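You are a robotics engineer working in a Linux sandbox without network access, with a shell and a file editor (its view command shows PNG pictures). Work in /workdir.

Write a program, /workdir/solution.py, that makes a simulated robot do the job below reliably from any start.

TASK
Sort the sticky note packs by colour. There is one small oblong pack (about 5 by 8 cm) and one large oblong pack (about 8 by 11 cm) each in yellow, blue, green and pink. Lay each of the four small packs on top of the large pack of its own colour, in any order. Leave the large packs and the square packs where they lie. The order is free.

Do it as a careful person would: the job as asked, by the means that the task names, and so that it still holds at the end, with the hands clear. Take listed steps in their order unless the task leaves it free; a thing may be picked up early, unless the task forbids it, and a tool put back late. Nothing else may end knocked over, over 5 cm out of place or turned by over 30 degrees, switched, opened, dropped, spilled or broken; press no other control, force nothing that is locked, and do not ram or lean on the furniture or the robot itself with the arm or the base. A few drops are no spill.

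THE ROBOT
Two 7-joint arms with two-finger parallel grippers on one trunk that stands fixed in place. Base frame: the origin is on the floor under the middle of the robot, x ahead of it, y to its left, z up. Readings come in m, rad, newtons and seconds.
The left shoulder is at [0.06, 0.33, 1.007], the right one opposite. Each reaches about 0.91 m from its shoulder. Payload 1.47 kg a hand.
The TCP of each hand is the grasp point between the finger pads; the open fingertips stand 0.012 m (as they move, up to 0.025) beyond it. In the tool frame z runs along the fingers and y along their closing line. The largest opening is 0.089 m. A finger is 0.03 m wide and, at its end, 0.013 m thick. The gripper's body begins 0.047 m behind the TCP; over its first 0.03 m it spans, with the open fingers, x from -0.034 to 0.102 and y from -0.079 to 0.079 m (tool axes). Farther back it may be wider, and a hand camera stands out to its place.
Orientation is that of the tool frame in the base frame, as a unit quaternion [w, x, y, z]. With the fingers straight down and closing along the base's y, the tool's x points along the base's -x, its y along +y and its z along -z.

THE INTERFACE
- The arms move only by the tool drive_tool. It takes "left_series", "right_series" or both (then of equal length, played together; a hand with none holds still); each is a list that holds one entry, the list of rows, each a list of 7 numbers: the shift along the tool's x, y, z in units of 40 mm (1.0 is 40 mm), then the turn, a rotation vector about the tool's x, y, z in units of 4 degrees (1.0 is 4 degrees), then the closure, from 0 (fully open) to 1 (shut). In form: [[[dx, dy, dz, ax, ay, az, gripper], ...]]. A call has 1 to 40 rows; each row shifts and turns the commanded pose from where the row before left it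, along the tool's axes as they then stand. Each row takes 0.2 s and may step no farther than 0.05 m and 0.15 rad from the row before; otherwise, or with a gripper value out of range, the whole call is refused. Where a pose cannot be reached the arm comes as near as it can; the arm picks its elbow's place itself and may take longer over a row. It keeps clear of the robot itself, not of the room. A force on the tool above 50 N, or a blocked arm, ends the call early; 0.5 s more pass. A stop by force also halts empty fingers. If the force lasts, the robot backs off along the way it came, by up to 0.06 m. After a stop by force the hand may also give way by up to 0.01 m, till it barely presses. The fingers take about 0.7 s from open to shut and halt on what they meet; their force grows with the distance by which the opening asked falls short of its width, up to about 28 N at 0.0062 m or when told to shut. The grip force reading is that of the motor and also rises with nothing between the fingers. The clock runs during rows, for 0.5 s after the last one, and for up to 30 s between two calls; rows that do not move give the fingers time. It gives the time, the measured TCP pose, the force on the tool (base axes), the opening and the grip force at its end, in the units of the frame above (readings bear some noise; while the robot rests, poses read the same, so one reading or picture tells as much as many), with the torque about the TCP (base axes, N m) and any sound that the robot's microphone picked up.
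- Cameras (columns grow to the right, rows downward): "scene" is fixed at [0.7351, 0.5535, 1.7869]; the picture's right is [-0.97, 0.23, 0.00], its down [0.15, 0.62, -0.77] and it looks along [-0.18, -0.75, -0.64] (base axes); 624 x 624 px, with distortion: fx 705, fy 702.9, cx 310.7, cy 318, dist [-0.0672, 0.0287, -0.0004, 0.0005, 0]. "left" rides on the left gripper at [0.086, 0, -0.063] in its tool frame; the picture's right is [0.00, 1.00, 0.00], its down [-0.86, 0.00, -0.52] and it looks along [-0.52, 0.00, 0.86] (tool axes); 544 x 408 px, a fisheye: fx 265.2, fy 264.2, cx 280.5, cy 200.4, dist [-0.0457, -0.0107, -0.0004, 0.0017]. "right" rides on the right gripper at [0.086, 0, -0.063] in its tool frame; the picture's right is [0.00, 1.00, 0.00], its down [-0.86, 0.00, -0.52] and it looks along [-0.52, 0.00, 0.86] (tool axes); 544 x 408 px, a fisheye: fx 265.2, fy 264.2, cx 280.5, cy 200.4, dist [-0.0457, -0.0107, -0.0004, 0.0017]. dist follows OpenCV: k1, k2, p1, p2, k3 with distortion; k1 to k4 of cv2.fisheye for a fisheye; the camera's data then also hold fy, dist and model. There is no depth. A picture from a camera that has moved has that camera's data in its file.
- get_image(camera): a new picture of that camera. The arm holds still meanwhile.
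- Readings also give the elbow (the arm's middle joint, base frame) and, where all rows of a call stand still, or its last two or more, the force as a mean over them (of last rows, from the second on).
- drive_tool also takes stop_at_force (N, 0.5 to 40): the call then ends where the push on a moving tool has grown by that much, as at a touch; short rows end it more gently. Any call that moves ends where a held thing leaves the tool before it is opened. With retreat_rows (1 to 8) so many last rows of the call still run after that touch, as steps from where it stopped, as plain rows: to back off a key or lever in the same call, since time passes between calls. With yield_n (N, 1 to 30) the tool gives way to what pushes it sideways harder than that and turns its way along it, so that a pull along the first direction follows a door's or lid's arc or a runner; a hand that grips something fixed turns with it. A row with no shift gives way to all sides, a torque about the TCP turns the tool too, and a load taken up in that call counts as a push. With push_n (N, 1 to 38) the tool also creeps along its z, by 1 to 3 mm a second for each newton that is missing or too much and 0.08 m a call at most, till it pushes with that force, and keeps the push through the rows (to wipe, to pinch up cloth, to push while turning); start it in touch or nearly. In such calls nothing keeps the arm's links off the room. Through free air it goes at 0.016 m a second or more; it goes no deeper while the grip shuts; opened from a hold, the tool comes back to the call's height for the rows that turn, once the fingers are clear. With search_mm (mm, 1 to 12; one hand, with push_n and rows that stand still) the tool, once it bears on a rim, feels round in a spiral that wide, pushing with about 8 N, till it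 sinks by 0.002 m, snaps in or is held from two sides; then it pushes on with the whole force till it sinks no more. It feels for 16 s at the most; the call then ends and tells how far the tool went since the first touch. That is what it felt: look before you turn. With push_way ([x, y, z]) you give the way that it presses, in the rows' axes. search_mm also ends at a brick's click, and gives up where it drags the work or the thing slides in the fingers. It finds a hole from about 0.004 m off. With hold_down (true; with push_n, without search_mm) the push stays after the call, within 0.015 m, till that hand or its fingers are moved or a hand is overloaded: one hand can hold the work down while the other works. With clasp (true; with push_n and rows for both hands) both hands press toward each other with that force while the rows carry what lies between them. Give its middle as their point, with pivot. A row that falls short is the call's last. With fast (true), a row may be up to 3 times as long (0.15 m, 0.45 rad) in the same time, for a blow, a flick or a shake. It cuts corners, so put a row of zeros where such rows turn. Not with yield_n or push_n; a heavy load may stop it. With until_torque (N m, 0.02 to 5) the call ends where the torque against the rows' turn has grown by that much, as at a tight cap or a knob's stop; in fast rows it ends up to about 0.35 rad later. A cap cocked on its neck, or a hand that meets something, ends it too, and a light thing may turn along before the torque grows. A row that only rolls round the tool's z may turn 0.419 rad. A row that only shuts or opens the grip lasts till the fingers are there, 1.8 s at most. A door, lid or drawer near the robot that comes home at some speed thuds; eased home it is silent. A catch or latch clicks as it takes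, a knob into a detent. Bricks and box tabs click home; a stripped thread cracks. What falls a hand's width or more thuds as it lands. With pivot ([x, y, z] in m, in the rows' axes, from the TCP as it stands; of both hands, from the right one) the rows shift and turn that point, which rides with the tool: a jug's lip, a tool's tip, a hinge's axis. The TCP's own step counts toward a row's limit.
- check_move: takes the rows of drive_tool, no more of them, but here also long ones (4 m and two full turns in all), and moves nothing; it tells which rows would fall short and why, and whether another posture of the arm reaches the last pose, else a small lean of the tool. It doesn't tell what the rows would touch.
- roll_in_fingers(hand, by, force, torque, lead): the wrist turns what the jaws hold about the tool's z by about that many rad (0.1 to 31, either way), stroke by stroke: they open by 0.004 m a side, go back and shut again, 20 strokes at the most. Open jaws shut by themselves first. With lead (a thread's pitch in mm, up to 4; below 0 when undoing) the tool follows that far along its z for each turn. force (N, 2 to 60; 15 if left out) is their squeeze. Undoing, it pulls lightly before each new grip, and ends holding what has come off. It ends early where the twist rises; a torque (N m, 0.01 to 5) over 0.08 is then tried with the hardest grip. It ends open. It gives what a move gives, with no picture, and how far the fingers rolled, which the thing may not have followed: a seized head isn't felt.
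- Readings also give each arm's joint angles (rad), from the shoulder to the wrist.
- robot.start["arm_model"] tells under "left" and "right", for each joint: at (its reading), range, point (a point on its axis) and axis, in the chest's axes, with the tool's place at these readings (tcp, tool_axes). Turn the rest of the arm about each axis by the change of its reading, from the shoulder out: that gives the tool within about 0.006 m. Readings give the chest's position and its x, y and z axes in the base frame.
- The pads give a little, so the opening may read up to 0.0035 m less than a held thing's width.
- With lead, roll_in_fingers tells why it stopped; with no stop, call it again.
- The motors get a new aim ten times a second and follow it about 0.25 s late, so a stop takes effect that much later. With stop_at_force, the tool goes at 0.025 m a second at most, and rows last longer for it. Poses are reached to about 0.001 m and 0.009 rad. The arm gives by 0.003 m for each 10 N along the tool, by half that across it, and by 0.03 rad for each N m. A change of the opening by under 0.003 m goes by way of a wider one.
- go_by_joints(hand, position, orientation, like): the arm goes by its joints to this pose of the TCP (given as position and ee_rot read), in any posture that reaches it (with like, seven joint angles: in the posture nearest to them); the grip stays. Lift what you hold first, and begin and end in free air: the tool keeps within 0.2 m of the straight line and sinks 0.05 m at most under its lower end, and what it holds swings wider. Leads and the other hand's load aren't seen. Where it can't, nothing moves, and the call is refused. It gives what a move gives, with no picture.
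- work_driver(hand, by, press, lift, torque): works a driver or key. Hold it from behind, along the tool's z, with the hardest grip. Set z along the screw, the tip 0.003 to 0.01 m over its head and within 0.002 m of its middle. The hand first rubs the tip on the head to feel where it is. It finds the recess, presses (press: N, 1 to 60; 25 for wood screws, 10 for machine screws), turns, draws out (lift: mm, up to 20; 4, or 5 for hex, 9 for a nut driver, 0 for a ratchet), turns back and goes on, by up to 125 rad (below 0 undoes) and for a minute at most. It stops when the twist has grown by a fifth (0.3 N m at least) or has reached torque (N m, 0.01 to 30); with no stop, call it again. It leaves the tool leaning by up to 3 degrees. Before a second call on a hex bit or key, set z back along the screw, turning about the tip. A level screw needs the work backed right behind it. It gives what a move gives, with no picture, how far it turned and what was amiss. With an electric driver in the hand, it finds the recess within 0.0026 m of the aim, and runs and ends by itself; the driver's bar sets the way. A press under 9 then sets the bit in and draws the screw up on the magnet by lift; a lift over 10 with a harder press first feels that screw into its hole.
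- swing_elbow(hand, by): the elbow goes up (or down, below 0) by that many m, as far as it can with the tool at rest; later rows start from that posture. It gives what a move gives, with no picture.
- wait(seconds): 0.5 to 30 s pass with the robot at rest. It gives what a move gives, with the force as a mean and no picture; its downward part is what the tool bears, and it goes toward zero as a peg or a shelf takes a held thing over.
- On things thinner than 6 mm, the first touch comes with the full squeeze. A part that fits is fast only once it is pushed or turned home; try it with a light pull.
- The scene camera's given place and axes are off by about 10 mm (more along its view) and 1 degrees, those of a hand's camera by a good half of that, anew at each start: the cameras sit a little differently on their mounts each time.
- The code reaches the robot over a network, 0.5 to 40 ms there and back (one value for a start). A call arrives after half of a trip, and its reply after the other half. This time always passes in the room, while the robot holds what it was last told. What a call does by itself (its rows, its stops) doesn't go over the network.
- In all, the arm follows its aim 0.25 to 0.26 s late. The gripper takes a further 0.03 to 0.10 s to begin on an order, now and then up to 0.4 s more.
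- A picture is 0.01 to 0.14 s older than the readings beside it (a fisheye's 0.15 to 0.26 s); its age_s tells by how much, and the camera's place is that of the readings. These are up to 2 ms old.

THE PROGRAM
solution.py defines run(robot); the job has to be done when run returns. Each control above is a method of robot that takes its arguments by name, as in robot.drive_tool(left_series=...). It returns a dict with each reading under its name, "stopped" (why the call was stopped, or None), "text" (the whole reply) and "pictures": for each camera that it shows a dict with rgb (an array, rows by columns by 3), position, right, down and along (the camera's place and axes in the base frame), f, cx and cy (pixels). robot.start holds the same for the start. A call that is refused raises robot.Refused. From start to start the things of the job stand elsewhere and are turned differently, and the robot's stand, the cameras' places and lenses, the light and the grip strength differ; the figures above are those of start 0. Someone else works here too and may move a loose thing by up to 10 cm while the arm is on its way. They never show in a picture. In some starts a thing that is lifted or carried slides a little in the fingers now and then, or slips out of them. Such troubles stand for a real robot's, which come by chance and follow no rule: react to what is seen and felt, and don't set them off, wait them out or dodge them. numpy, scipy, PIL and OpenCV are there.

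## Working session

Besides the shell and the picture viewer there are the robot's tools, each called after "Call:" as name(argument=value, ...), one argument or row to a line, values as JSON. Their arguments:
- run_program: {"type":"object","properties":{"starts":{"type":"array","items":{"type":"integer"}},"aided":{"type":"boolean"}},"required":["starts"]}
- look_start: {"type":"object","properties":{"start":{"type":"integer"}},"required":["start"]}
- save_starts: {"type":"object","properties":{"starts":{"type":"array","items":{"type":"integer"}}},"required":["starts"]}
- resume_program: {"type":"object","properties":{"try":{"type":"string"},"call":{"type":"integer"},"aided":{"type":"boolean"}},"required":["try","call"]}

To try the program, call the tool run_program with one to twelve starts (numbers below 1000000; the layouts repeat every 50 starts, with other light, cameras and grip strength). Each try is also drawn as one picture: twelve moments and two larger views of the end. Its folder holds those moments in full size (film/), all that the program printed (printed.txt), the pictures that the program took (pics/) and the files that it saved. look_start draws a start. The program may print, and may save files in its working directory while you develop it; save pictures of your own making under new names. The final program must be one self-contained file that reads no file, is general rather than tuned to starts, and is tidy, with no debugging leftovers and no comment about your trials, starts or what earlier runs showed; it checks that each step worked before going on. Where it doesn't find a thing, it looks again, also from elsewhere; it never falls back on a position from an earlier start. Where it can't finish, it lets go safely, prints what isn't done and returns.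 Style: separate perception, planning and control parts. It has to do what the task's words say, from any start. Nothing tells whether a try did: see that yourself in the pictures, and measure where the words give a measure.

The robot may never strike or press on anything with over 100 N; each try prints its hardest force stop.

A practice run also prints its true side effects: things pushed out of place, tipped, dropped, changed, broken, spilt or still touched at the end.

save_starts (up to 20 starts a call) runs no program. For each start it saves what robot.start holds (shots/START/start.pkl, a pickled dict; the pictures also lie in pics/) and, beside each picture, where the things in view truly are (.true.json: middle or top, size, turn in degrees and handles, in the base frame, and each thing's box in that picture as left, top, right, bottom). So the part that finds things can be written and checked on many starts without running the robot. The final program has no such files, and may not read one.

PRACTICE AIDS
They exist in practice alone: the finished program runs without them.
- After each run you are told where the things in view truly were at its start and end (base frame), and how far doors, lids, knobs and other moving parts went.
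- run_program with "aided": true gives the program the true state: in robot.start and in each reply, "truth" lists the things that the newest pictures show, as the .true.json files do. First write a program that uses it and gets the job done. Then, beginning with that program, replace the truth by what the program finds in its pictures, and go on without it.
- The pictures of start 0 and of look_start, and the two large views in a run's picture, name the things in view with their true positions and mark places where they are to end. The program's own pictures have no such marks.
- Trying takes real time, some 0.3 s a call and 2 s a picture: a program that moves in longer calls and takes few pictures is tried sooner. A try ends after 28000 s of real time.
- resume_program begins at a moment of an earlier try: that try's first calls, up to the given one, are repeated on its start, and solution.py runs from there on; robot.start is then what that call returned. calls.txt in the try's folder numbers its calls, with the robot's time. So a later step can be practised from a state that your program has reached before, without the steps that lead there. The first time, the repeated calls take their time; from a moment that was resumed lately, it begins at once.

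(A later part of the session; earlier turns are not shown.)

```bash
cd /workdir; mkdir -p view; cat > mont.py <<'E'
import pickle,numpy as np,cv2,sys
def load(s): return pickle.load(open(f'shots/{s}/start.pkl','rb'))
for k in range(5):
    ims=[]
    for s in range(k*6,k*6+6):
        im=load(s)['pictures']['scene']['rgb'][:,:,::-1].copy()
        cv2.putText(im,str(s),(10,30),0,1,(0,0,255),2); ims.append(im)
    cv2.imwrite(f'view/m{k}.png',np.vstack([np.hstack(ims[:3]),np.hstack(ims[3:])]))
E
python3 mont.py; python3 - <<'E'
import json,pickle
for s in range(30):
    d=pickle.load(open(f'/workdir/shots/{s}/start.pkl','rb'))
    th={}
    for c in ['scene','left','right']:
        for t in json.load(open(f'/workdir/shots/{s}/pics/000_{c}.true.json'))['things']:
            th[(t['name'],tuple(t['centre']))]=t
    print(s,d['left_position'],d['right_position'],d['pictures']['scene']['position'],d['chest position'])
    for k,t in sorted(th.items()):
        print('    ',t['name'][:6],t['centre'],t['size'],t['yaw'],t['tilt'],t['foot_top_z'])
E
```

```text
0 [0.4479, 0.4291, 1.097] [0.3042, -0.3933, 1.2185] [0.7351 0.5535 1.7869] [-0.0001, -0.0002, 1.007]
     large  [0.425, -0.822, 0.925] [0.109, 0.079, 0.01] -139.0 0 [0.92, 0.93]
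     large  [0.512, -0.741, 0.925] [0.108, 0.079, 0.01] -138.0 0 [0.92, 0.93]
     large  [0.609, -0.648, 0.925] [0.111, 0.079, 0.01] -130.0 0 [0.92, 0.93]
     large  [0.693, -0.561, 0.925] [0.104, 0.079, 0.01] -129.0 0 [0.92, 0.93]
     small  [0.548, -0.003, 0.925] [0.079, 0.059, 0.01] 139.0 0 [0.92, 0.93]
     small  [0.56, -0.139, 0.925] [0.084, 0.054, 0.01] -24.0 0 [0.92, 0.93]
     small  [0.789, -0.483, 0.933] [0.079, 0.055, 0.01] -63.0 6 [0.923, 0.942]
     small  [0.856, -0.407, 0.925] [0.084, 0.054, 0.01] -49.0 0 [0.92, 0.93]
     square [0.399, -0.612, 0.925] [0.079, 0.085, 0.01] -139.0 0 [0.92, 0.93]
     square [0.531, -0.577, 0.925] [0.083, 0.079, 0.01] -126.0 0 [0.92, 0.93]
1 [0.311, 0.4341, 1.1541] [0.3873, 0.0588, 1.0969] [0.589 1.096 1.609] [-0.0, 0.0, 1.0071]
     face m [0.586, -0.188, 1.003] [0.166, 0.186, 0.011] -94.0 14 [0.969, 1.036]
     face m [0.592, -0.296, 1.001] [0.166, 0.186, 0.011] -98.0 12 [0.977, 1.026]
     face m [0.637, -0.171, 0.998] [0.166, 0.186, 0.011] -92.0 13 [0.971, 1.026]
     face m [0.676, -0.178, 0.996] [0.166, 0.186, 0.011] -93.0 13 [0.969, 1.023]
     large  [0.732, 0.019, 0.925] [0.109, 0.079, 0.01] -94.0 0 [0.92, 0.93]
     large  [0.736, 0.138, 0.925] [0.108, 0.079, 0.01] -93.0 0 [0.92, 0.93]
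     large  [0.737, 0.393, 0.925] [0.104, 0.079, 0.01] -84.0 0 [0.92, 0.93]
     large  [0.738, 0.272, 0.925] [0.111, 0.079, 0.01] -86.0 0 [0.92, 0.93]
     small  [0.275, 0.687, 0.925] [0.079, 0.059, 0.01] -83.0 0 [0.92, 0.93]
     small  [0.434, 0.595, 0.925] [0.084, 0.054, 0.01] 20.0 0 [0.92, 0.93]
     small  [0.707, 0.662, 0.925] [0.084, 0.054, 0.01] -19.0 0 [0.92, 0.93]
     small  [0.749, 0.516, 0.933] [0.079, 0.055, 0.01] -18.0 6 [0.923, 0.942]
     square [0.438, 0.709, 0.925] [0.079, 0.084, 0.01] -73.0 0 [0.92, 0.93]
     square [0.565, 0.149, 0.925] [0.079, 0.085, 0.01] -94.0 0 [0.92, 0.93]
     square [0.633, 0.267, 0.925] [0.083, 0.079, 0.01] -81.0 0 [0.92, 0.93]
     square [0.635, 0.019, 0.925] [0.084, 0.079, 0.01] -93.0 0 [0.92, 0.93]
2 [0.32, -0.0142, 1.1795] [0.3377, -0.4434, 1.1375] [0.8135 0.6995 1.8045] [0.0, 0.0001, 1.0071]
     bottle [0.313, -0.741, 0.826] [0.029, 0.029, 0.02] -135.0 0 [0.816, 0.836]
     bottle [0.358, -0.696, 0.826] [0.029, 0.029, 0.02] -130.0 0 [0.816, 0.836]
     bottle [0.403, -0.651, 0.826] [0.029, 0.029, 0.02] -139.0 0 [0.816, 0.836]
     bottle [0.448, -0.606, 0.826] [0.029, 0.029, 0.02] -134.0 0 [0.816, 0.836]
     bottle [0.493, -0.561, 0.826] [0.029, 0.029, 0.02] -136.0 0 [0.816, 0.836]
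     bottle [0.537, -0.516, 0.826] [0.029, 0.029, 0.02] -132.0 0 [0.816, 0.836]
     large  [0.425, -0.893, 0.925] [0.109, 0.079, 0.01] -139.0 0 [0.92, 0.93]
     large  [0.512, -0.812, 0.925] [0.108, 0.079, 0.01] -138.0 0 [0.92, 0.93]
     large  [0.609, -0.718, 0.925] [0.111, 0.079, 0.01] -130.0 0 [0.92, 0.93]
     large  [0.709, -0.629, 0.927] [0.104, 0.079, 0.01] -128.0 2 [0.92, 0.933]
     small  [0.568, -0.17, 0.925] [0.084, 0.054, 0.01] -149.0 0 [0.92, 0.93]
     small  [0.651, -0.024, 0.925] [0.079, 0.059, 0.01] 144.0 0 [0.92, 0.93]
     small  [0.789, -0.554, 0.933] [0.079, 0.055, 0.01] -63.0 6 [0.923, 0.942]
     small  [0.873, -0.411, 0.925] [0.084, 0.054, 0.01] -50.0 0 [0.92, 0.93]
     square [0.399, -0.683, 0.925] [0.079, 0.085, 0.01] -139.0 0 [0.92, 0.93]
     square [0.531, -0.648, 0.925] [0.083, 0.079, 0.01] -126.0 0 [0.92, 0.93]
3 [0.3577, 0.5316, 1.123] [0.3148, 0.0594, 1.1679] [0.2753 0.9753 1.702 ] [-0.0, 0.0002, 1.007]
     face m [0.586, -0.188, 1.003] [0.166, 0.186, 0.011] -94.0 14 [0.969, 1.036]
     face m [0.637, -0.171, 0.998] [0.166, 0.186, 0.011] -92.0 13 [0.971, 1.026]
     large  [0.732, 0.019, 0.925] [0.109, 0.079, 0.01] -94.0 0 [0.92, 0.93]
     large  [0.736, 0.138, 0.925] [0.108, 0.079, 0.01] -93.0 0 [0.92, 0.93]
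     large  [0.737, 0.393, 0.925] [0.104, 0.079, 0.01] -84.0 0 [0.92, 0.93]
     large  [0.738, 0.272, 0.925] [0.111, 0.079, 0.01] -86.0 0 [0.92, 0.93]
     small  [0.243, 0.644, 0.925] [0.079, 0.059, 0.01] 124.0 0 [0.92, 0.93]
     small  [0.385, 0.588, 0.925] [0.084, 0.054, 0.01] 11.0 0 [0.92, 0.93]
     small  [0.743, 0.617, 0.925] [0.084, 0.054, 0.01] -4.0 0 [0.92, 0.93]
     small  [0.749, 0.516, 0.933] [0.079, 0.055, 0.01] -18.0 6 [0.923, 0.942]
     square [0.419, 0.832, 0.925] [0.084, 0.079, 0.01] -111.0 0 [0.92, 0.93]
     square [0.438, 0.709, 0.925] [0.079, 0.084, 0.01] -73.0 0 [0.92, 0.93]
     square [0.565, 0.149, 0.925] [0.079, 0.085, 0.01] -94.0 0 [0.92, 0.93]
     square [0.633, 0.267, 0.925] [0.083, 0.079, 0.01] -81.0 0 [0.92, 0.93]
     square [0.635, 0.019, 0.925] [0.084, 0.079, 0.01] -93.0 0 [0.92, 0.93]
     square [0.691, 0.55, 0.925] [0.084, 0.079, 0.01] -105.0 0 [0.92, 0.93]
4 [0.3197, 0.4015, 1.1843] [0.3167, 0.0482, 1.1389] [0.6312 1.6052 2.1621] [-0.0001, -0.0001, 1.0071]
     bottle [0.545, -0.016, 0.826] [0.029, 0.029, 0.02] -86.0 0 [0.816, 0.836]
     bottle [0.545, 0.111, 0.826] [0.029, 0.029, 0.02] -85.0 0 [0.816, 0.836]
     bottle [0.545, 0.174, 0.826] [0.029, 0.029, 0.02] -94.0 0 [0.816, 0.836]
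     face m [0.586, -0.188, 1.003] [0.166, 0.186, 0.011] -94.0 14 [0.969, 1.036]
     face m [0.637, -0.171, 0.998] [0.166, 0.186, 0.011] -92.0 13 [0.971, 1.026]
     large  [0.716, 0.141, 0.925] [0.108, 0.079, 0.01] 2.0 0 [0.92, 0.93]
     large  [0.732, 0.019, 0.925] [0.109, 0.079, 0.01] -94.0 0 [0.92, 0.93]
     large  [0.737, 0.394, 0.925] [0.104, 0.079, 0.01] -84.0 0 [0.92, 0.93]
     large  [0.738, 0.272, 0.925] [0.111, 0.079, 0.01] -85.0 0 [0.92, 0.93]
     small  [0.312, 0.674, 0.925] [0.079, 0.059, 0.01] 122.0 0 [0.92, 0.93]
     small  [0.507, 0.57, 0.925] [0.084, 0.054, 0.01] 115.0 0 [0.92, 0.93]
     small  [0.743, 0.617, 0.925] [0.084, 0.054, 0.01] -4.0 0 [0.92, 0.93]
     small  [0.749, 0.516, 0.933] [0.079, 0.055, 0.01] -18.0 6 [0.923, 0.942]
     square [0.437, 0.709, 0.925] [0.079, 0.084, 0.01] -73.0 0 [0.92, 0.93]
     square [0.565, 0.149, 0.925] [0.079, 0.085, 0.01] -94.0 0 [0.92, 0.93]
     square [0.635, 0.019, 0.925] [0.084, 0.079, 0.01] -93.0 0 [0.92, 0.93]
5 [0.0683, 0.7303, 1.1179] [0.3199, 0.0157, 1.2097] [0.3345 0.9394 1.8027] [-0.0001, 0.0001, 1.0069]
     face m [0.486, -0.188, 1.003] [0.166, 0.186, 0.011] -94.0 14 [0.969, 1.036]
     face m [0.537, -0.171, 0.998] [0.166, 0.186, 0.011] -92.0 13 [0.971, 1.026]
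     face m [0.576, -0.178, 0.996] [0.166, 0.186, 0.011] -93.0 13 [0.969, 1.023]
     large  [0.632, 0.019, 0.925] [0.109, 0.079, 0.01] -94.0 0 [0.92, 0.93]
     large  [0.636, 0.138, 0.925] [0.108, 0.079, 0.01] -93.0 0 [0.92, 0.93]
     large  [0.637, 0.394, 0.925] [0.104, 0.079, 0.01] -84.0 0 [0.92, 0.93]
     large  [0.638, 0.272, 0.925] [0.111, 0.079, 0.01] -85.0 0 [0.92, 0.93]
     small  [0.163, 0.652, 0.925] [0.079, 0.059, 0.01] -56.0 0 [0.92, 0.93]
     small  [0.289, 0.597, 0.925] [0.084, 0.054, 0.01] -87.0 0 [0.92, 0.93]
     small  [0.643, 0.617, 0.925] [0.084, 0.054, 0.01] -4.0 0 [0.92, 0.93]
     small  [0.649, 0.516, 0.933] [0.079, 0.055, 0.01] -18.0 6 [0.923, 0.942]
     square [0.319, 0.832, 0.925] [0.084, 0.079, 0.01] -111.0 0 [0.92, 0.93]
     square [0.328, 0.959, 0.925] [0.079, 0.084, 0.01] -57.0 0 [0.92, 0.93]
     square [0.337, 0.709, 0.925] [0.079, 0.084, 0.01] -73.0 0 [0.92, 0.93]
     square [0.465, 0.149, 0.925] [0.079, 0.085, 0.01] -94.0 0 [0.92, 0.93]
     square [0.535, 0.019, 0.925] [0.084, 0.079, 0.01] -93.0 0 [0.92, 0.93]
6 [0.379, 0.4883, 1.1936] [0.3875, 0.057, 1.0971] [ 0.6188 -0.4667  1.6073] [-0.0, -0.0, 1.007]
     face m [0.536, -0.188, 1.003] [0.166, 0.186, 0.011] -94.0 14 [0.969, 1.036]
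     face m [0.587, -0.171, 0.998] [0.166, 0.186, 0.011] -92.0 13 [0.971, 1.026]
     face m [0.626, -0.178, 0.996] [0.166, 0.186, 0.011] -93.0 13 [0.969, 1.023]
     large  [0.682, 0.019, 0.925] [0.109, 0.079, 0.01] -94.0 0 [0.92, 0.93]
     large  [0.686, 0.138, 0.925] [0.108, 0.079, 0.01] -93.0 0 [0.92, 0.93]
     large  [0.687, 0.393, 0.925] [0.104, 0.079, 0.01] -84.0 0 [0.92, 0.93]
     large  [0.688, 0.272, 0.925] [0.111, 0.079, 0.01] -86.0 0 [0.92, 0.93]
     small  [0.292, 0.695, 0.925] [0.079, 0.059, 0.01] -85.0 0 [0.92, 0.93]
     small  [0.473, 0.585, 0.925] [0.084, 0.054, 0.01] 23.0 0 [0.92, 0.93]
     small  [0.692, 0.667, 0.925] [0.084, 0.054, 0.01] 170.0 0 [0.92, 0.93]
     small  [0.699, 0.516, 0.933] [0.079, 0.055, 0.01] -18.0 6 [0.923, 0.942]
     square [0.388, 0.709, 0.925] [0.079, 0.084, 0.01] -73.0 0 [0.92, 0.93]
     square [0.515, 0.149, 0.925] [0.079, 0.085, 0.01] -94.0 0 [0.92, 0.93]
     square [0.583, 0.267, 0.925] [0.083, 0.079, 0.01] -81.0 0 [0.92, 0.93]
     square [0.585, 0.019, 0.925] [0.084, 0.079, 0.01] -93.0 0 [0.92, 0.93]
     square [0.641, 0.55, 0.925] [0.084, 0.079, 0.01] -105.0 0 [0.92, 0.93]
7 [0.0682, 0.7304, 1.1508] [0.3915, 0.0042, 1.1516] [ 0.6281 -0.2212  1.8221] [0.0, -0.0001, 1.007]
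     bottle [0.445, -0.016, 0.826] [0.029, 0.029, 0.02] -86.0 0 [0.816, 0.836]
     bottle [0.445, 0.047, 0.826] [0.029, 0.029, 0.02] -90.0 0 [0.816, 0.836]
     bottle [0.445, 0.111, 0.826] [0.029, 0.029, 0.02] -85.0 0 [0.816, 0.836]
     face m [0.486, -0.188, 1.003] [0.166, 0.186, 0.011] -94.0 14 [0.969, 1.036]
     face m [0.537, -0.171, 0.998] [0.166, 0.186, 0.011] -92.0 13 [0.971, 1.026]
     face m [0.576, -0.178, 0.996] [0.166, 0.186, 0.011] -93.0 13 [0.969, 1.023]
     large  [0.632, 0.019, 0.925] [0.109, 0.079, 0.01] -94.0 0 [0.92, 0.93]
     large  [0.636, 0.138, 0.925] [0.108, 0.079, 0.01] -93.0 0 [0.92, 0.93]
     large  [0.637, 0.394, 0.925] [0.104, 0.079, 0.01] -84.0 0 [0.92, 0.93]
     large  [0.638, 0.272, 0.925] [0.111, 0.079, 0.01] -85.0 0 [0.92, 0.93]
     small  [0.197, 0.744, 0.925] [0.079, 0.059, 0.01] 86.0 0 [0.92, 0.93]
     small  [0.238, 0.64, 0.925] [0.084, 0.054, 0.01] 94.0 0 [0.92, 0.93]
     small  [0.643, 0.617, 0.925] [0.084, 0.054, 0.01] -4.0 0 [0.92, 0.93]
     small  [0.649, 0.516, 0.933] [0.079, 0.055, 0.01] -18.0 6 [0.923, 0.942]
     square [0.465, 0.149, 0.925] [0.079, 0.085, 0.01] -94.0 0 [0.92, 0.93]
     square [0.535, 0.019, 0.925] [0.084, 0.079, 0.01] -93.0 0 [0.92, 0.93]
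8 [0.4272, 0.4485, 1.163] [0.316, 0.0525, 1.1664] [ 0.6711 -0.2963  1.813 ] [-0.0001, -0.0001, 1.0072]
     face m [0.536, -0.188, 1.003] [0.166, 0.186, 0.011] -94.0 14 [0.969, 1.036]
     face m [0.587, -0.171, 0.998] [0.166, 0.186, 0.011] -92.0 13 [0.971, 1.026]
     face m [0.626, -0.178, 0.996] [0.166, 0.186, 0.011] -93.0 13 [0.969, 1.023]
     large  [0.673, 0.406, 0.925] [0.104, 0.079, 0.01] -14.0 0 [0.92, 0.93]
     large  [0.682, 0.019, 0.925] [0.109, 0.079, 0.01] -94.0 0 [0.92, 0.93]
     large  [0.686, 0.138, 0.925] [0.108, 0.079, 0.01] -93.0 0 [0.92, 0.93]
     large  [0.688, 0.272, 0.925] [0.111, 0.079, 0.01] -86.0 0 [0.92, 0.93]
     small  [0.204, 0.717, 0.925] [0.079, 0.059, 0.01] -144.0 0 [0.92, 0.93]
     small  [0.392, 0.604, 0.925] [0.084, 0.054, 0.01] -157.0 0 [0.92, 0.93]
     small  [0.693, 0.617, 0.925] [0.084, 0.054, 0.01] -4.0 0 [0.92, 0.93]
     small  [0.699, 0.516, 0.933] [0.079, 0.055, 0.01] -18.0 6 [0.923, 0.942]
     square [0.388, 0.709, 0.925] [0.079, 0.084, 0.01] -73.0 0 [0.92, 0.93]
     square [0.515, 0.149, 0.925] [0.079, 0.085, 0.01] -94.0 0 [0.92, 0.93]
     square [0.583, 0.267, 0.925] [0.083, 0.079, 0.01] -81.0 0 [0.92, 0.93]
     square [0.585, 0.019, 0.925] [0.084, 0.079, 0.01] -93.0 0 [0.92, 0.93]
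     square [0.641, 0.55, 0.925] [0.084, 0.079, 0.01] -105.0 0 [0.92, 0.93]
9 [0.3936, 0.4618, 1.1669] [0.3894, 0.0421, 1.1271] [0.6817 0.9716 1.7098] [0.0, 0.0001, 1.007]
     face m [0.536, -0.188, 1.003] [0.166, 0.186, 0.011] -94.0 14 [0.969, 1.036]
     face m [0.587, -0.171, 0.998] [0.166, 0.186, 0.011] -92.0 13 [0.971, 1.026]
     face m [0.626, -0.178, 0.996] [0.166, 0.186, 0.011] -93.0 13 [0.969, 1.023]
     large  [0.682, 0.019, 0.925] [0.109, 0.079, 0.01] -94.0 0 [0.92, 0.93]
     large  [0.686, 0.138, 0.925] [0.108, 0.079, 0.01] -93.0 0 [0.92, 0.93]
     large  [0.687, 0.393, 0.925] [0.104, 0.079, 0.01] -84.0 0 [0.92, 0.93]
     large  [0.688, 0.272, 0.925] [0.111, 0.079, 0.01] -86.0 0 [0.92, 0.93]
     small  [0.234, 0.671, 0.925] [0.079, 0.059, 0.01] 82.0 0 [0.92, 0.93]
     small  [0.398, 0.582, 0.925] [0.084, 0.054, 0.01] -61.0 0 [0.92, 0.93]
     small  [0.693, 0.617, 0.925] [0.084, 0.054, 0.01] -4.0 0 [0.92, 0.93]
     small  [0.699, 0.516, 0.933] [0.079, 0.055, 0.01] -18.0 6 [0.923, 0.942]
     square [0.388, 0.709, 0.925] [0.079, 0.084, 0.01] -73.0 0 [0.92, 0.93]
     square [0.515, 0.149, 0.925] [0.079, 0.085, 0.01] -94.0 0 [0.92, 0.93]
     square [0.583, 0.267, 0.925] [0.083, 0.079, 0.01] -81.0 0 [0.92, 0.93]
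     square [0.585, 0.019, 0.925] [0.084, 0.079, 0.01] -93.0 0 [0.92, 0.93]
     square [0.641, 0.55, 0.925] [0.084, 0.079, 0.01] -105.0 0 [0.92, 0.93]
10 [0.3445, 0.4026, 1.1599] [0.2934, -0.4463, 1.1953] [1.3187 0.5513 1.8368] [0.0001, -0.0001, 1.007]
     bottle [0.448, -0.535, 0.826] [0.029, 0.029, 0.02] -134.0 0 [0.816, 0.836]
     bottle [0.492, -0.49, 0.826] [0.029, 0.029, 0.02] -136.0 0 [0.816, 0.836]
     bottle [0.499, -0.558, 0.826] [0.029, 0.029, 0.02] -135.0 0 [0.816, 0.836]
     bottle [0.537, -0.445, 0.826] [0.029, 0.029, 0.02] -132.0 0 [0.816, 0.836]
     large  [0.425, -0.822, 0.925] [0.109, 0.079, 0.01] -139.0 0 [0.92, 0.93]
     large  [0.512, -0.741, 0.925] [0.108, 0.079, 0.01] -138.0 0 [0.92, 0.93]
     large  [0.609, -0.648, 0.925] [0.111, 0.079, 0.01] -130.0 0 [0.92, 0.93]
     large  [0.683, -0.529, 0.925] [0.104, 0.079, 0.01] 39.0 0 [0.92, 0.93]
     small  [0.562, -0.139, 0.925] [0.084, 0.054, 0.01] -127.0 0 [0.92, 0.93]
     small  [0.593, 0.023, 0.925] [0.079, 0.059, 0.01] -31.0 0 [0.92, 0.93]
     small  [0.789, -0.483, 0.933] [0.079, 0.055, 0.01] -63.0 6 [0.923, 0.942]
     small  [0.878, -0.356, 0.925] [0.084, 0.054, 0.01] -65.0 0 [0.92, 0.93]
     square [0.356, -0.754, 0.925] [0.084, 0.079, 0.01] -138.0 0 [0.92, 0.93]
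     square [0.399, -0.612, 0.925] [0.079, 0.085, 0.01] -139.0 0 [0.92, 0.93]
     square [0.531, -0.577, 0.925] [0.083, 0.079, 0.01] -126.0 0 [0.92, 0.93]
11 [0.3646, 0.4799, 1.1288] [0.3912, 0.018, 1.1249] [0.6699 1.1352 2.0132] [-0.0003, -0.0001, 1.007]
     face m [0.536, -0.188, 1.003] [0.166, 0.186, 0.011] -94.0 14 [0.969, 1.036]
     face m [0.542, -0.296, 1.001] [0.166, 0.186, 0.011] -98.0 12 [0.977, 1.026]
     face m [0.587, -0.171, 0.998] [0.166, 0.186, 0.011] -92.0 13 [0.971, 1.026]
     face m [0.626, -0.178, 0.996] [0.166, 0.186, 0.011] -93.0 13 [0.969, 1.023]
     large  [0.671, 0.146, 0.925] [0.108, 0.079, 0.01] 171.0 0 [0.92, 0.93]
     large  [0.682, 0.019, 0.925] [0.109, 0.079, 0.01] -94.0 0 [0.92, 0.93]
     large  [0.687, 0.393, 0.925] [0.104, 0.079, 0.01] -84.0 0 [0.92, 0.93]
     large  [0.688, 0.272, 0.925] [0.111, 0.079, 0.01] -86.0 0 [0.92, 0.93]
     small  [0.272, 0.689, 0.925] [0.079, 0.059, 0.01] 171.0 0 [0.92, 0.93]
     small  [0.326, 0.571, 0.925] [0.084, 0.054, 0.01] -91.0 0 [0.92, 0.93]
< truncated lines 192-303 >
... small  [0.469, 0.588, 0.925] [0.084, 0.054, 0.01] -118.0 0 [0.92, 0.93]
     small  [0.716, 0.648, 0.925] [0.084, 0.054, 0.01] 178.0 0 [0.92, 0.93]
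     small  [0.749, 0.516, 0.933] [0.079, 0.055, 0.01] -18.0 6 [0.923, 0.942]
     square [0.437, 0.709, 0.925] [0.079, 0.084, 0.01] -73.0 0 [0.92, 0.93]
     square [0.565, 0.149, 0.925] [0.079, 0.085, 0.01] -94.0 0 [0.92, 0.93]
     square [0.633, 0.267, 0.925] [0.083, 0.079, 0.01] -81.0 0 [0.92, 0.93]
     square [0.635, 0.019, 0.925] [0.084, 0.079, 0.01] -93.0 0 [0.92, 0.93]
19 [0.3557, 0.5049, 1.1572] [0.3916, 0.0057, 1.1626] [0.6806 0.8019 1.8278] [-0.0001, 0.0001, 1.0072]
     face m [0.536, -0.188, 1.003] [0.166, 0.186, 0.011] -94.0 14 [0.969, 1.036]
     face m [0.542, -0.296, 1.001] [0.166, 0.186, 0.011] -98.0 12 [0.977, 1.026]
     face m [0.587, -0.171, 0.998] [0.166, 0.186, 0.011] -92.0 13 [0.971, 1.026]
     face m [0.626, -0.178, 0.996] [0.166, 0.186, 0.011] -93.0 13 [0.969, 1.023]
     large  [0.669, 0.395, 0.925] [0.104, 0.079, 0.01] -177.0 0 [0.92, 0.93]
     large  [0.682, 0.019, 0.925] [0.109, 0.079, 0.01] -94.0 0 [0.92, 0.93]
     large  [0.686, 0.138, 0.925] [0.108, 0.079, 0.01] -93.0 0 [0.92, 0.93]
     large  [0.688, 0.272, 0.925] [0.111, 0.079, 0.01] -86.0 0 [0.92, 0.93]
     small  [0.264, 0.654, 0.925] [0.079, 0.059, 0.01] -76.0 0 [0.92, 0.93]
     small  [0.399, 0.593, 0.925] [0.084, 0.054, 0.01] -153.0 0 [0.92, 0.93]
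     small  [0.693, 0.617, 0.925] [0.084, 0.054, 0.01] -4.0 0 [0.92, 0.93]
     small  [0.699, 0.516, 0.933] [0.079, 0.055, 0.01] -18.0 6 [0.923, 0.942]
     square [0.388, 0.709, 0.925] [0.079, 0.084, 0.01] -73.0 0 [0.92, 0.93]
     square [0.515, 0.149, 0.925] [0.079, 0.085, 0.01] -94.0 0 [0.92, 0.93]
     square [0.585, 0.019, 0.925] [0.084, 0.079, 0.01] -93.0 0 [0.92, 0.93]
     square [0.641, 0.55, 0.925] [0.084, 0.079, 0.01] -105.0 0 [0.92, 0.93]
20 [0.3921, 0.4597, 1.1259] [0.3203, 0.0051, 1.1887] [0.4779 1.0479 1.6779] [0.0, 0.0001, 1.0069]
     face m [0.486, -0.188, 1.003] [0.166, 0.186, 0.011] -94.0 14 [0.969, 1.036]
     face m [0.537, -0.171, 0.998] [0.166, 0.186, 0.011] -92.0 13 [0.971, 1.026]
     face m [0.576, -0.178, 0.996] [0.166, 0.186, 0.011] -93.0 13 [0.969, 1.023]
     large  [0.632, 0.019, 0.925] [0.109, 0.079, 0.01] -94.0 0 [0.92, 0.93]
     large  [0.636, 0.138, 0.925] [0.108, 0.079, 0.01] -93.0 0 [0.92, 0.93]
     large  [0.637, 0.393, 0.925] [0.104, 0.079, 0.01] -84.0 0 [0.92, 0.93]
     large  [0.638, 0.272, 0.925] [0.111, 0.079, 0.01] -86.0 0 [0.92, 0.93]
     small  [0.205, 0.688, 0.925] [0.079, 0.059, 0.01] 72.0 0 [0.92, 0.93]
     small  [0.411, 0.58, 0.925] [0.084, 0.054, 0.01] 41.0 0 [0.92, 0.93]
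     small  [0.643, 0.617, 0.925] [0.084, 0.054, 0.01] -4.0 0 [0.92, 0.93]
     small  [0.649, 0.516, 0.933] [0.079, 0.055, 0.01] -18.0 6 [0.923, 0.942]
     square [0.338, 0.709, 0.925] [0.079, 0.084, 0.01] -73.0 0 [0.92, 0.93]
     square [0.465, 0.149, 0.925] [0.079, 0.085, 0.01] -94.0 0 [0.92, 0.93]
     square [0.533, 0.267, 0.925] [0.083, 0.079, 0.01] -81.0 0 [0.92, 0.93]
     square [0.535, 0.019, 0.925] [0.084, 0.079, 0.01] -93.0 0 [0.92, 0.93]
     square [0.591, 0.55, 0.925] [0.084, 0.079, 0.01] -105.0 0 [0.92, 0.93]
21 [0.1864, 0.7101, 1.1462] [0.3917, -0.0001, 1.1767] [ 0.3239 -0.2733  1.8423] [0.0001, 0.0, 1.007]
     bottle [0.445, -0.016, 0.826] [0.029, 0.029, 0.02] -86.0 0 [0.816, 0.836]
     face m [0.486, -0.188, 1.003] [0.166, 0.186, 0.011] -94.0 14 [0.969, 1.036]
     face m [0.537, -0.171, 0.998] [0.166, 0.186, 0.011] -92.0 13 [0.971, 1.026]
     face m [0.576, -0.178, 0.996] [0.166, 0.186, 0.011] -93.0 13 [0.969, 1.023]
     large  [0.632, 0.019, 0.925] [0.109, 0.079, 0.01] -94.0 0 [0.92, 0.93]
     large  [0.636, 0.138, 0.925] [0.108, 0.079, 0.01] -93.0 0 [0.92, 0.93]
     large  [0.637, 0.393, 0.925] [0.104, 0.079, 0.01] -84.0 0 [0.92, 0.93]
     large  [0.638, 0.272, 0.925] [0.111, 0.079, 0.01] -86.0 0 [0.92, 0.93]
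     small  [0.216, 0.713, 0.925] [0.079, 0.059, 0.01] -118.0 0 [0.92, 0.93]
     small  [0.366, 0.595, 0.925] [0.084, 0.054, 0.01] 85.0 0 [0.92, 0.93]
     small  [0.631, 0.662, 0.925] [0.084, 0.054, 0.01] 143.0 0 [0.92, 0.93]
     small  [0.649, 0.516, 0.933] [0.079, 0.055, 0.01] -18.0 6 [0.923, 0.942]
     square [0.319, 0.832, 0.925] [0.084, 0.079, 0.01] -111.0 0 [0.92, 0.93]
     square [0.338, 0.709, 0.925] [0.079, 0.084, 0.01] -73.0 0 [0.92, 0.93]
     square [0.465, 0.149, 0.925] [0.079, 0.085, 0.01] -94.0 0 [0.92, 0.93]
     square [0.535, 0.019, 0.925] [0.084, 0.079, 0.01] -93.0 0 [0.92, 0.93]
22 [0.0683, 0.7304, 1.1659] [0.3183, 0.0359, 1.1537] [0.449  0.8905 1.8492] [0.0001, -0.0, 1.0072]
     bottle [0.445, -0.016, 0.826] [0.029, 0.029, 0.02] -86.0 0 [0.816, 0.836]
     bottle [0.445, 0.047, 0.826] [0.029, 0.029, 0.02] -90.0 0 [0.816, 0.836]
     bottle [0.445, 0.111, 0.826] [0.029, 0.029, 0.02] -85.0 0 [0.816, 0.836]
     face m [0.486, -0.188, 1.003] [0.166, 0.186, 0.011] -94.0 14 [0.969, 1.036]
     face m [0.537, -0.171, 0.998] [0.166, 0.186, 0.011] -92.0 13 [0.971, 1.026]
     face m [0.576, -0.178, 0.996] [0.166, 0.186, 0.011] -93.0 13 [0.969, 1.023]
     large  [0.622, 0.145, 0.925] [0.108, 0.079, 0.01] -18.0 0 [0.92, 0.93]
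     large  [0.632, 0.019, 0.925] [0.109, 0.079, 0.01] -94.0 0 [0.92, 0.93]
     large  [0.637, 0.393, 0.925] [0.104, 0.079, 0.01] -84.0 0 [0.92, 0.93]
     large  [0.638, 0.272, 0.925] [0.111, 0.079, 0.01] -86.0 0 [0.92, 0.93]
     small  [0.175, 0.682, 0.925] [0.079, 0.059, 0.01] 106.0 0 [0.92, 0.93]
     small  [0.285, 0.602, 0.925] [0.084, 0.054, 0.01] 19.0 0 [0.92, 0.93]
     small  [0.643, 0.617, 0.925] [0.084, 0.054, 0.01] -4.0 0 [0.92, 0.93]
     small  [0.649, 0.516, 0.933] [0.079, 0.055, 0.01] -18.0 6 [0.923, 0.942]
     square [0.465, 0.149, 0.925] [0.079, 0.085, 0.01] -94.0 0 [0.92, 0.93]
     square [0.535, 0.019, 0.925] [0.084, 0.079, 0.01] -93.0 0 [0.92, 0.93]
23 [0.2652, 0.2881, 1.2138] [0.3151, 0.0576, 1.1852] [0.2876 1.1029 1.5913] [0.0002, 0.0001, 1.007]
     face m [0.586, -0.188, 1.003] [0.166, 0.186, 0.011] -94.0 14 [0.969, 1.036]
     face m [0.637, -0.171, 0.998] [0.166, 0.186, 0.011] -92.0 13 [0.971, 1.026]
     large  [0.732, 0.019, 0.925] [0.109, 0.079, 0.01] -94.0 0 [0.92, 0.93]
     large  [0.736, 0.138, 0.925] [0.108, 0.079, 0.01] -93.0 0 [0.92, 0.93]
     large  [0.737, 0.393, 0.925] [0.104, 0.079, 0.01] -84.0 0 [0.92, 0.93]
     large  [0.738, 0.272, 0.925] [0.111, 0.079, 0.01] -86.0 0 [0.92, 0.93]
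     small  [0.225, 0.696, 0.925] [0.079, 0.059, 0.01] -90.0 0 [0.92, 0.93]
     small  [0.361, 0.593, 0.925] [0.084, 0.054, 0.01] -113.0 0 [0.92, 0.93]
     small  [0.743, 0.617, 0.925] [0.084, 0.054, 0.01] -4.0 0 [0.92, 0.93]
     small  [0.749, 0.516, 0.933] [0.079, 0.055, 0.01] -18.0 6 [0.923, 0.942]
     square [0.565, 0.149, 0.925] [0.079, 0.085, 0.01] -94.0 0 [0.92, 0.93]
     square [0.635, 0.019, 0.925] [0.084, 0.079, 0.01] -93.0 0 [0.92, 0.93]
24 [0.3273, 0.4689, 1.1488] [0.3156, 0.0541, 1.1759] [0.2375 0.8912 1.8435] [-0.0, 0.0001, 1.007]
     face m [0.486, -0.188, 1.003] [0.166, 0.186, 0.011] -94.0 14 [0.969, 1.036]
     face m [0.537, -0.171, 0.998] [0.166, 0.186, 0.011] -92.0 13 [0.971, 1.026]
     face m [0.576, -0.178, 0.996] [0.166, 0.186, 0.011] -93.0 13 [0.969, 1.023]
     large  [0.632, 0.019, 0.925] [0.109, 0.079, 0.01] -94.0 0 [0.92, 0.93]
     large  [0.636, 0.138, 0.925] [0.108, 0.079, 0.01] -93.0 0 [0.92, 0.93]
     large  [0.637, 0.393, 0.925] [0.104, 0.079, 0.01] -84.0 0 [0.92, 0.93]
     large  [0.638, 0.272, 0.925] [0.111, 0.079, 0.01] -86.0 0 [0.92, 0.93]
     small  [0.155, 0.712, 0.925] [0.079, 0.059, 0.01] 170.0 0 [0.92, 0.93]
     small  [0.28, 0.58, 0.925] [0.084, 0.054, 0.01] 155.0 0 [0.92, 0.93]
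     small  [0.643, 0.617, 0.925] [0.084, 0.054, 0.01] -4.0 0 [0.92, 0.93]
     small  [0.649, 0.516, 0.933] [0.079, 0.055, 0.01] -18.0 6 [0.923, 0.942]
     square [0.338, 0.709, 0.925] [0.079, 0.084, 0.01] -73.0 0 [0.92, 0.93]
     square [0.465, 0.149, 0.925] [0.079, 0.085, 0.01] -94.0 0 [0.92, 0.93]
     square [0.533, 0.267, 0.925] [0.083, 0.079, 0.01] -81.0 0 [0.92, 0.93]
     square [0.535, 0.019, 0.925] [0.084, 0.079, 0.01] -93.0 0 [0.92, 0.93]
     square [0.591, 0.55, 0.925] [0.084, 0.079, 0.01] -105.0 0 [0.92, 0.93]
25 [0.3914, -0.013, 1.1448] [0.3232, -0.3854, 1.1762] [-0.5057 -0.5337  1.5675] [-0.0001, -0.0001, 1.007]
     bottle [0.174, -0.545, 0.826] [0.029, 0.029, 0.02] 176.0 0 [0.816, 0.836]
     bottle [0.193, -0.597, 0.826] [0.029, 0.029, 0.02] -176.0 0 [0.816, 0.836]
     bottle [0.238, -0.545, 0.826] [0.029, 0.029, 0.02] -179.0 0 [0.816, 0.836]
     bottle [0.258, -0.597, 0.826] [0.029, 0.029, 0.02] 180.0 0 [0.816, 0.836]
     bottle [0.301, -0.545, 0.826] [0.029, 0.029, 0.02] 179.0 0 [0.816, 0.836]
     bottle [0.365, -0.545, 0.826] [0.029, 0.029, 0.02] -177.0 0 [0.816, 0.836]
     large  [0.019, -0.732, 0.925] [0.109, 0.079, 0.01] 176.0 0 [0.92, 0.93]
     large  [0.142, -0.71, 0.925] [0.108, 0.079, 0.01] 100.0 0 [0.92, 0.93]
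     large  [0.272, -0.738, 0.925] [0.111, 0.079, 0.01] -175.0 0 [0.92, 0.93]
     large  [0.394, -0.737, 0.925] [0.104, 0.079, 0.01] -174.0 0 [0.92, 0.93]
     small  [0.516, -0.749, 0.933] [0.079, 0.055, 0.01] -108.0 6 [0.923, 0.942]
     small  [0.6, -0.459, 0.925] [0.084, 0.054, 0.01] -113.0 0 [0.92, 0.93]
     small  [0.663, -0.711, 0.925] [0.084, 0.054, 0.01] -180.0 0 [0.92, 0.93]
     small  [0.73, -0.275, 0.925] [0.079, 0.059, 0.01] -114.0 0 [0.92, 0.93]
     square [0.149, -0.565, 0.925] [0.079, 0.085, 0.01] 176.0 0 [0.92, 0.93]
     square [0.267, -0.633, 0.925] [0.083, 0.079, 0.01] -171.0 0 [0.92, 0.93]
26 [0.3906, -0.0265, 1.0972] [0.3938, -0.5123, 1.1532] [ 1.041  -0.1159  1.8893] [0.0, -0.0001, 1.0069]
     bottle [0.358, -0.625, 0.826] [0.029, 0.029, 0.02] -130.0 0 [0.816, 0.836]
     bottle [0.403, -0.58, 0.826] [0.029, 0.029, 0.02] -139.0 0 [0.816, 0.836]
     bottle [0.448, -0.535, 0.826] [0.029, 0.029, 0.02] -134.0 0 [0.816, 0.836]
     bottle [0.493, -0.49, 0.826] [0.029, 0.029, 0.02] -136.0 0 [0.816, 0.836]
     bottle [0.537, -0.445, 0.826] [0.029, 0.029, 0.02] -132.0 0 [0.816, 0.836]
     large  [0.425, -0.822, 0.925] [0.109, 0.079, 0.01] -139.0 0 [0.92, 0.93]
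     large  [0.512, -0.741, 0.925] [0.108, 0.079, 0.01] -138.0 0 [0.92, 0.93]
     large  [0.609, -0.648, 0.925] [0.111, 0.079, 0.01] -130.0 0 [0.92, 0.93]
     large  [0.693, -0.561, 0.925] [0.104, 0.079, 0.01] -129.0 0 [0.92, 0.93]
     small  [0.527, -0.115, 0.925] [0.084, 0.054, 0.01] 100.0 0 [0.92, 0.93]
     small  [0.655, 0.039, 0.925] [0.079, 0.059, 0.01] -156.0 0 [0.92, 0.93]
     small  [0.789, -0.483, 0.933] [0.079, 0.055, 0.01] -63.0 6 [0.923, 0.942]
     small  [0.893, -0.363, 0.925] [0.084, 0.054, 0.01] 58.0 0 [0.92, 0.93]
     square [0.356, -0.754, 0.925] [0.084, 0.079, 0.01] -138.0 0 [0.92, 0.93]
     square [0.399, -0.612, 0.925] [0.079, 0.085, 0.01] -139.0 0 [0.92, 0.93]
     square [0.531, -0.577, 0.925] [0.083, 0.079, 0.01] -126.0 0 [0.92, 0.93]
27 [0.0686, 0.7305, 1.1754] [0.3913, 0.0179, 1.136] [0.5788 1.0524 1.695 ] [-0.0, -0.0001, 1.007]
     bottle [0.495, -0.016, 0.826] [0.029, 0.029, 0.02] -86.0 0 [0.816, 0.836]
     bottle [0.495, 0.047, 0.826] [0.029, 0.029, 0.02] -90.0 0 [0.816, 0.836]
     bottle [0.495, 0.111, 0.826] [0.029, 0.029, 0.02] -85.0 0 [0.816, 0.836]
     face m [0.536, -0.188, 1.003] [0.166, 0.186, 0.011] -94.0 14 [0.969, 1.036]
     face m [0.587, -0.171, 0.998] [0.166, 0.186, 0.011] -92.0 13 [0.971, 1.026]
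     face m [0.626, -0.178, 0.996] [0.166, 0.186, 0.011] -93.0 13 [0.969, 1.023]
     large  [0.682, 0.019, 0.925] [0.109, 0.079, 0.01] -94.0 0 [0.92, 0.93]
     large  [0.686, 0.138, 0.925] [0.108, 0.079, 0.01] -93.0 0 [0.92, 0.93]
     large  [0.687, 0.393, 0.925] [0.104, 0.079, 0.01] -84.0 0 [0.92, 0.93]
     large  [0.688, 0.272, 0.925] [0.111, 0.079, 0.01] -86.0 0 [0.92, 0.93]
     small  [0.217, 0.722, 0.925] [0.079, 0.059, 0.01] 71.0 0 [0.92, 0.93]
     small  [0.268, 0.616, 0.925] [0.084, 0.054, 0.01] 22.0 0 [0.92, 0.93]
     small  [0.691, 0.673, 0.925] [0.084, 0.054, 0.01] -115.0 0 [0.92, 0.93]
     small  [0.699, 0.516, 0.933] [0.079, 0.055, 0.01] -18.0 6 [0.923, 0.942]
     square [0.515, 0.149, 0.925] [0.079, 0.085, 0.01] -94.0 0 [0.92, 0.93]
     square [0.585, 0.019, 0.925] [0.084, 0.079, 0.01] -93.0 0 [0.92, 0.93]
28 [0.3568, 0.4736, 1.2035] [0.3161, 0.0521, 1.1406] [0.6228 0.8719 1.8428] [0.0002, -0.0, 1.0069]
     face m [0.536, -0.188, 1.003] [0.166, 0.186, 0.011] -94.0 14 [0.969, 1.036]
     face m [0.587, -0.171, 0.998] [0.166, 0.186, 0.011] -92.0 13 [0.971, 1.026]
     face m [0.626, -0.178, 0.996] [0.166, 0.186, 0.011] -93.0 13 [0.969, 1.023]
     large  [0.682, 0.019, 0.925] [0.109, 0.079, 0.01] -94.0 0 [0.92, 0.93]
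     large  [0.686, 0.138, 0.925] [0.108, 0.079, 0.01] -93.0 0 [0.92, 0.93]
     large  [0.687, 0.394, 0.925] [0.104, 0.079, 0.01] -84.0 0 [0.92, 0.93]
     large  [0.688, 0.272, 0.925] [0.111, 0.079, 0.01] -85.0 0 [0.92, 0.93]
     small  [0.264, 0.706, 0.925] [0.079, 0.059, 0.01] -98.0 0 [0.92, 0.93]
     small  [0.45, 0.589, 0.925] [0.084, 0.054, 0.01] 176.0 0 [0.92, 0.93]
     small  [0.687, 0.671, 0.925] [0.084, 0.054, 0.01] 130.0 0 [0.92, 0.93]
     small  [0.699, 0.516, 0.933] [0.079, 0.055, 0.01] -18.0 6 [0.923, 0.942]
     square [0.387, 0.709, 0.925] [0.079, 0.084, 0.01] -73.0 0 [0.92, 0.93]
     square [0.515, 0.149, 0.925] [0.079, 0.085, 0.01] -94.0 0 [0.92, 0.93]
     square [0.583, 0.267, 0.925] [0.083, 0.079, 0.01] -81.0 0 [0.92, 0.93]
     square [0.585, 0.019, 0.925] [0.084, 0.079, 0.01] -93.0 0 [0.92, 0.93]
     square [0.641, 0.55, 0.925] [0.084, 0.079, 0.01] -105.0 0 [0.92, 0.93]
29 [0.3153, -0.0575, 1.2007] [0.3468, -0.5388, 1.1213] [ 1.1837 -0.0318  1.6879] [0.0, 0.0, 1.0069]
     bottle [0.358, -0.696, 0.826] [0.029, 0.029, 0.02] -130.0 0 [0.816, 0.836]
     bottle [0.403, -0.651, 0.826] [0.029, 0.029, 0.02] -139.0 0 [0.816, 0.836]
     bottle [0.448, -0.606, 0.826] [0.029, 0.029, 0.02] -134.0 0 [0.816, 0.836]
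     bottle [0.492, -0.561, 0.826] [0.029, 0.029, 0.02] -136.0 0 [0.816, 0.836]
     bottle [0.537, -0.516, 0.826] [0.029, 0.029, 0.02] -132.0 0 [0.816, 0.836]
     large  [0.425, -0.893, 0.925] [0.109, 0.079, 0.01] -139.0 0 [0.92, 0.93]
     large  [0.512, -0.812, 0.925] [0.108, 0.079, 0.01] -138.0 0 [0.92, 0.93]
     large  [0.609, -0.718, 0.925] [0.111, 0.079, 0.01] -130.0 0 [0.92, 0.93]
     large  [0.693, -0.632, 0.925] [0.104, 0.079, 0.01] -129.0 0 [0.92, 0.93]
     small  [0.519, -0.179, 0.925] [0.084, 0.054, 0.01] 16.0 0 [0.92, 0.93]
     small  [0.641, -0.032, 0.925] [0.079, 0.059, 0.01] -74.0 0 [0.92, 0.93]
     small  [0.789, -0.554, 0.933] [0.079, 0.055, 0.01] -63.0 6 [0.923, 0.942]
     small  [0.856, -0.478, 0.925] [0.084, 0.054, 0.01] -49.0 0 [0.92, 0.93]
     square [0.356, -0.825, 0.925] [0.084, 0.079, 0.01] -138.0 0 [0.92, 0.93]
     square [0.399, -0.683, 0.925] [0.079, 0.085, 0.01] -139.0 0 [0.92, 0.93]
     square [0.531, -0.648, 0.925] [0.083, 0.079, 0.01] -126.0 0 [0.92, 0.93]
```

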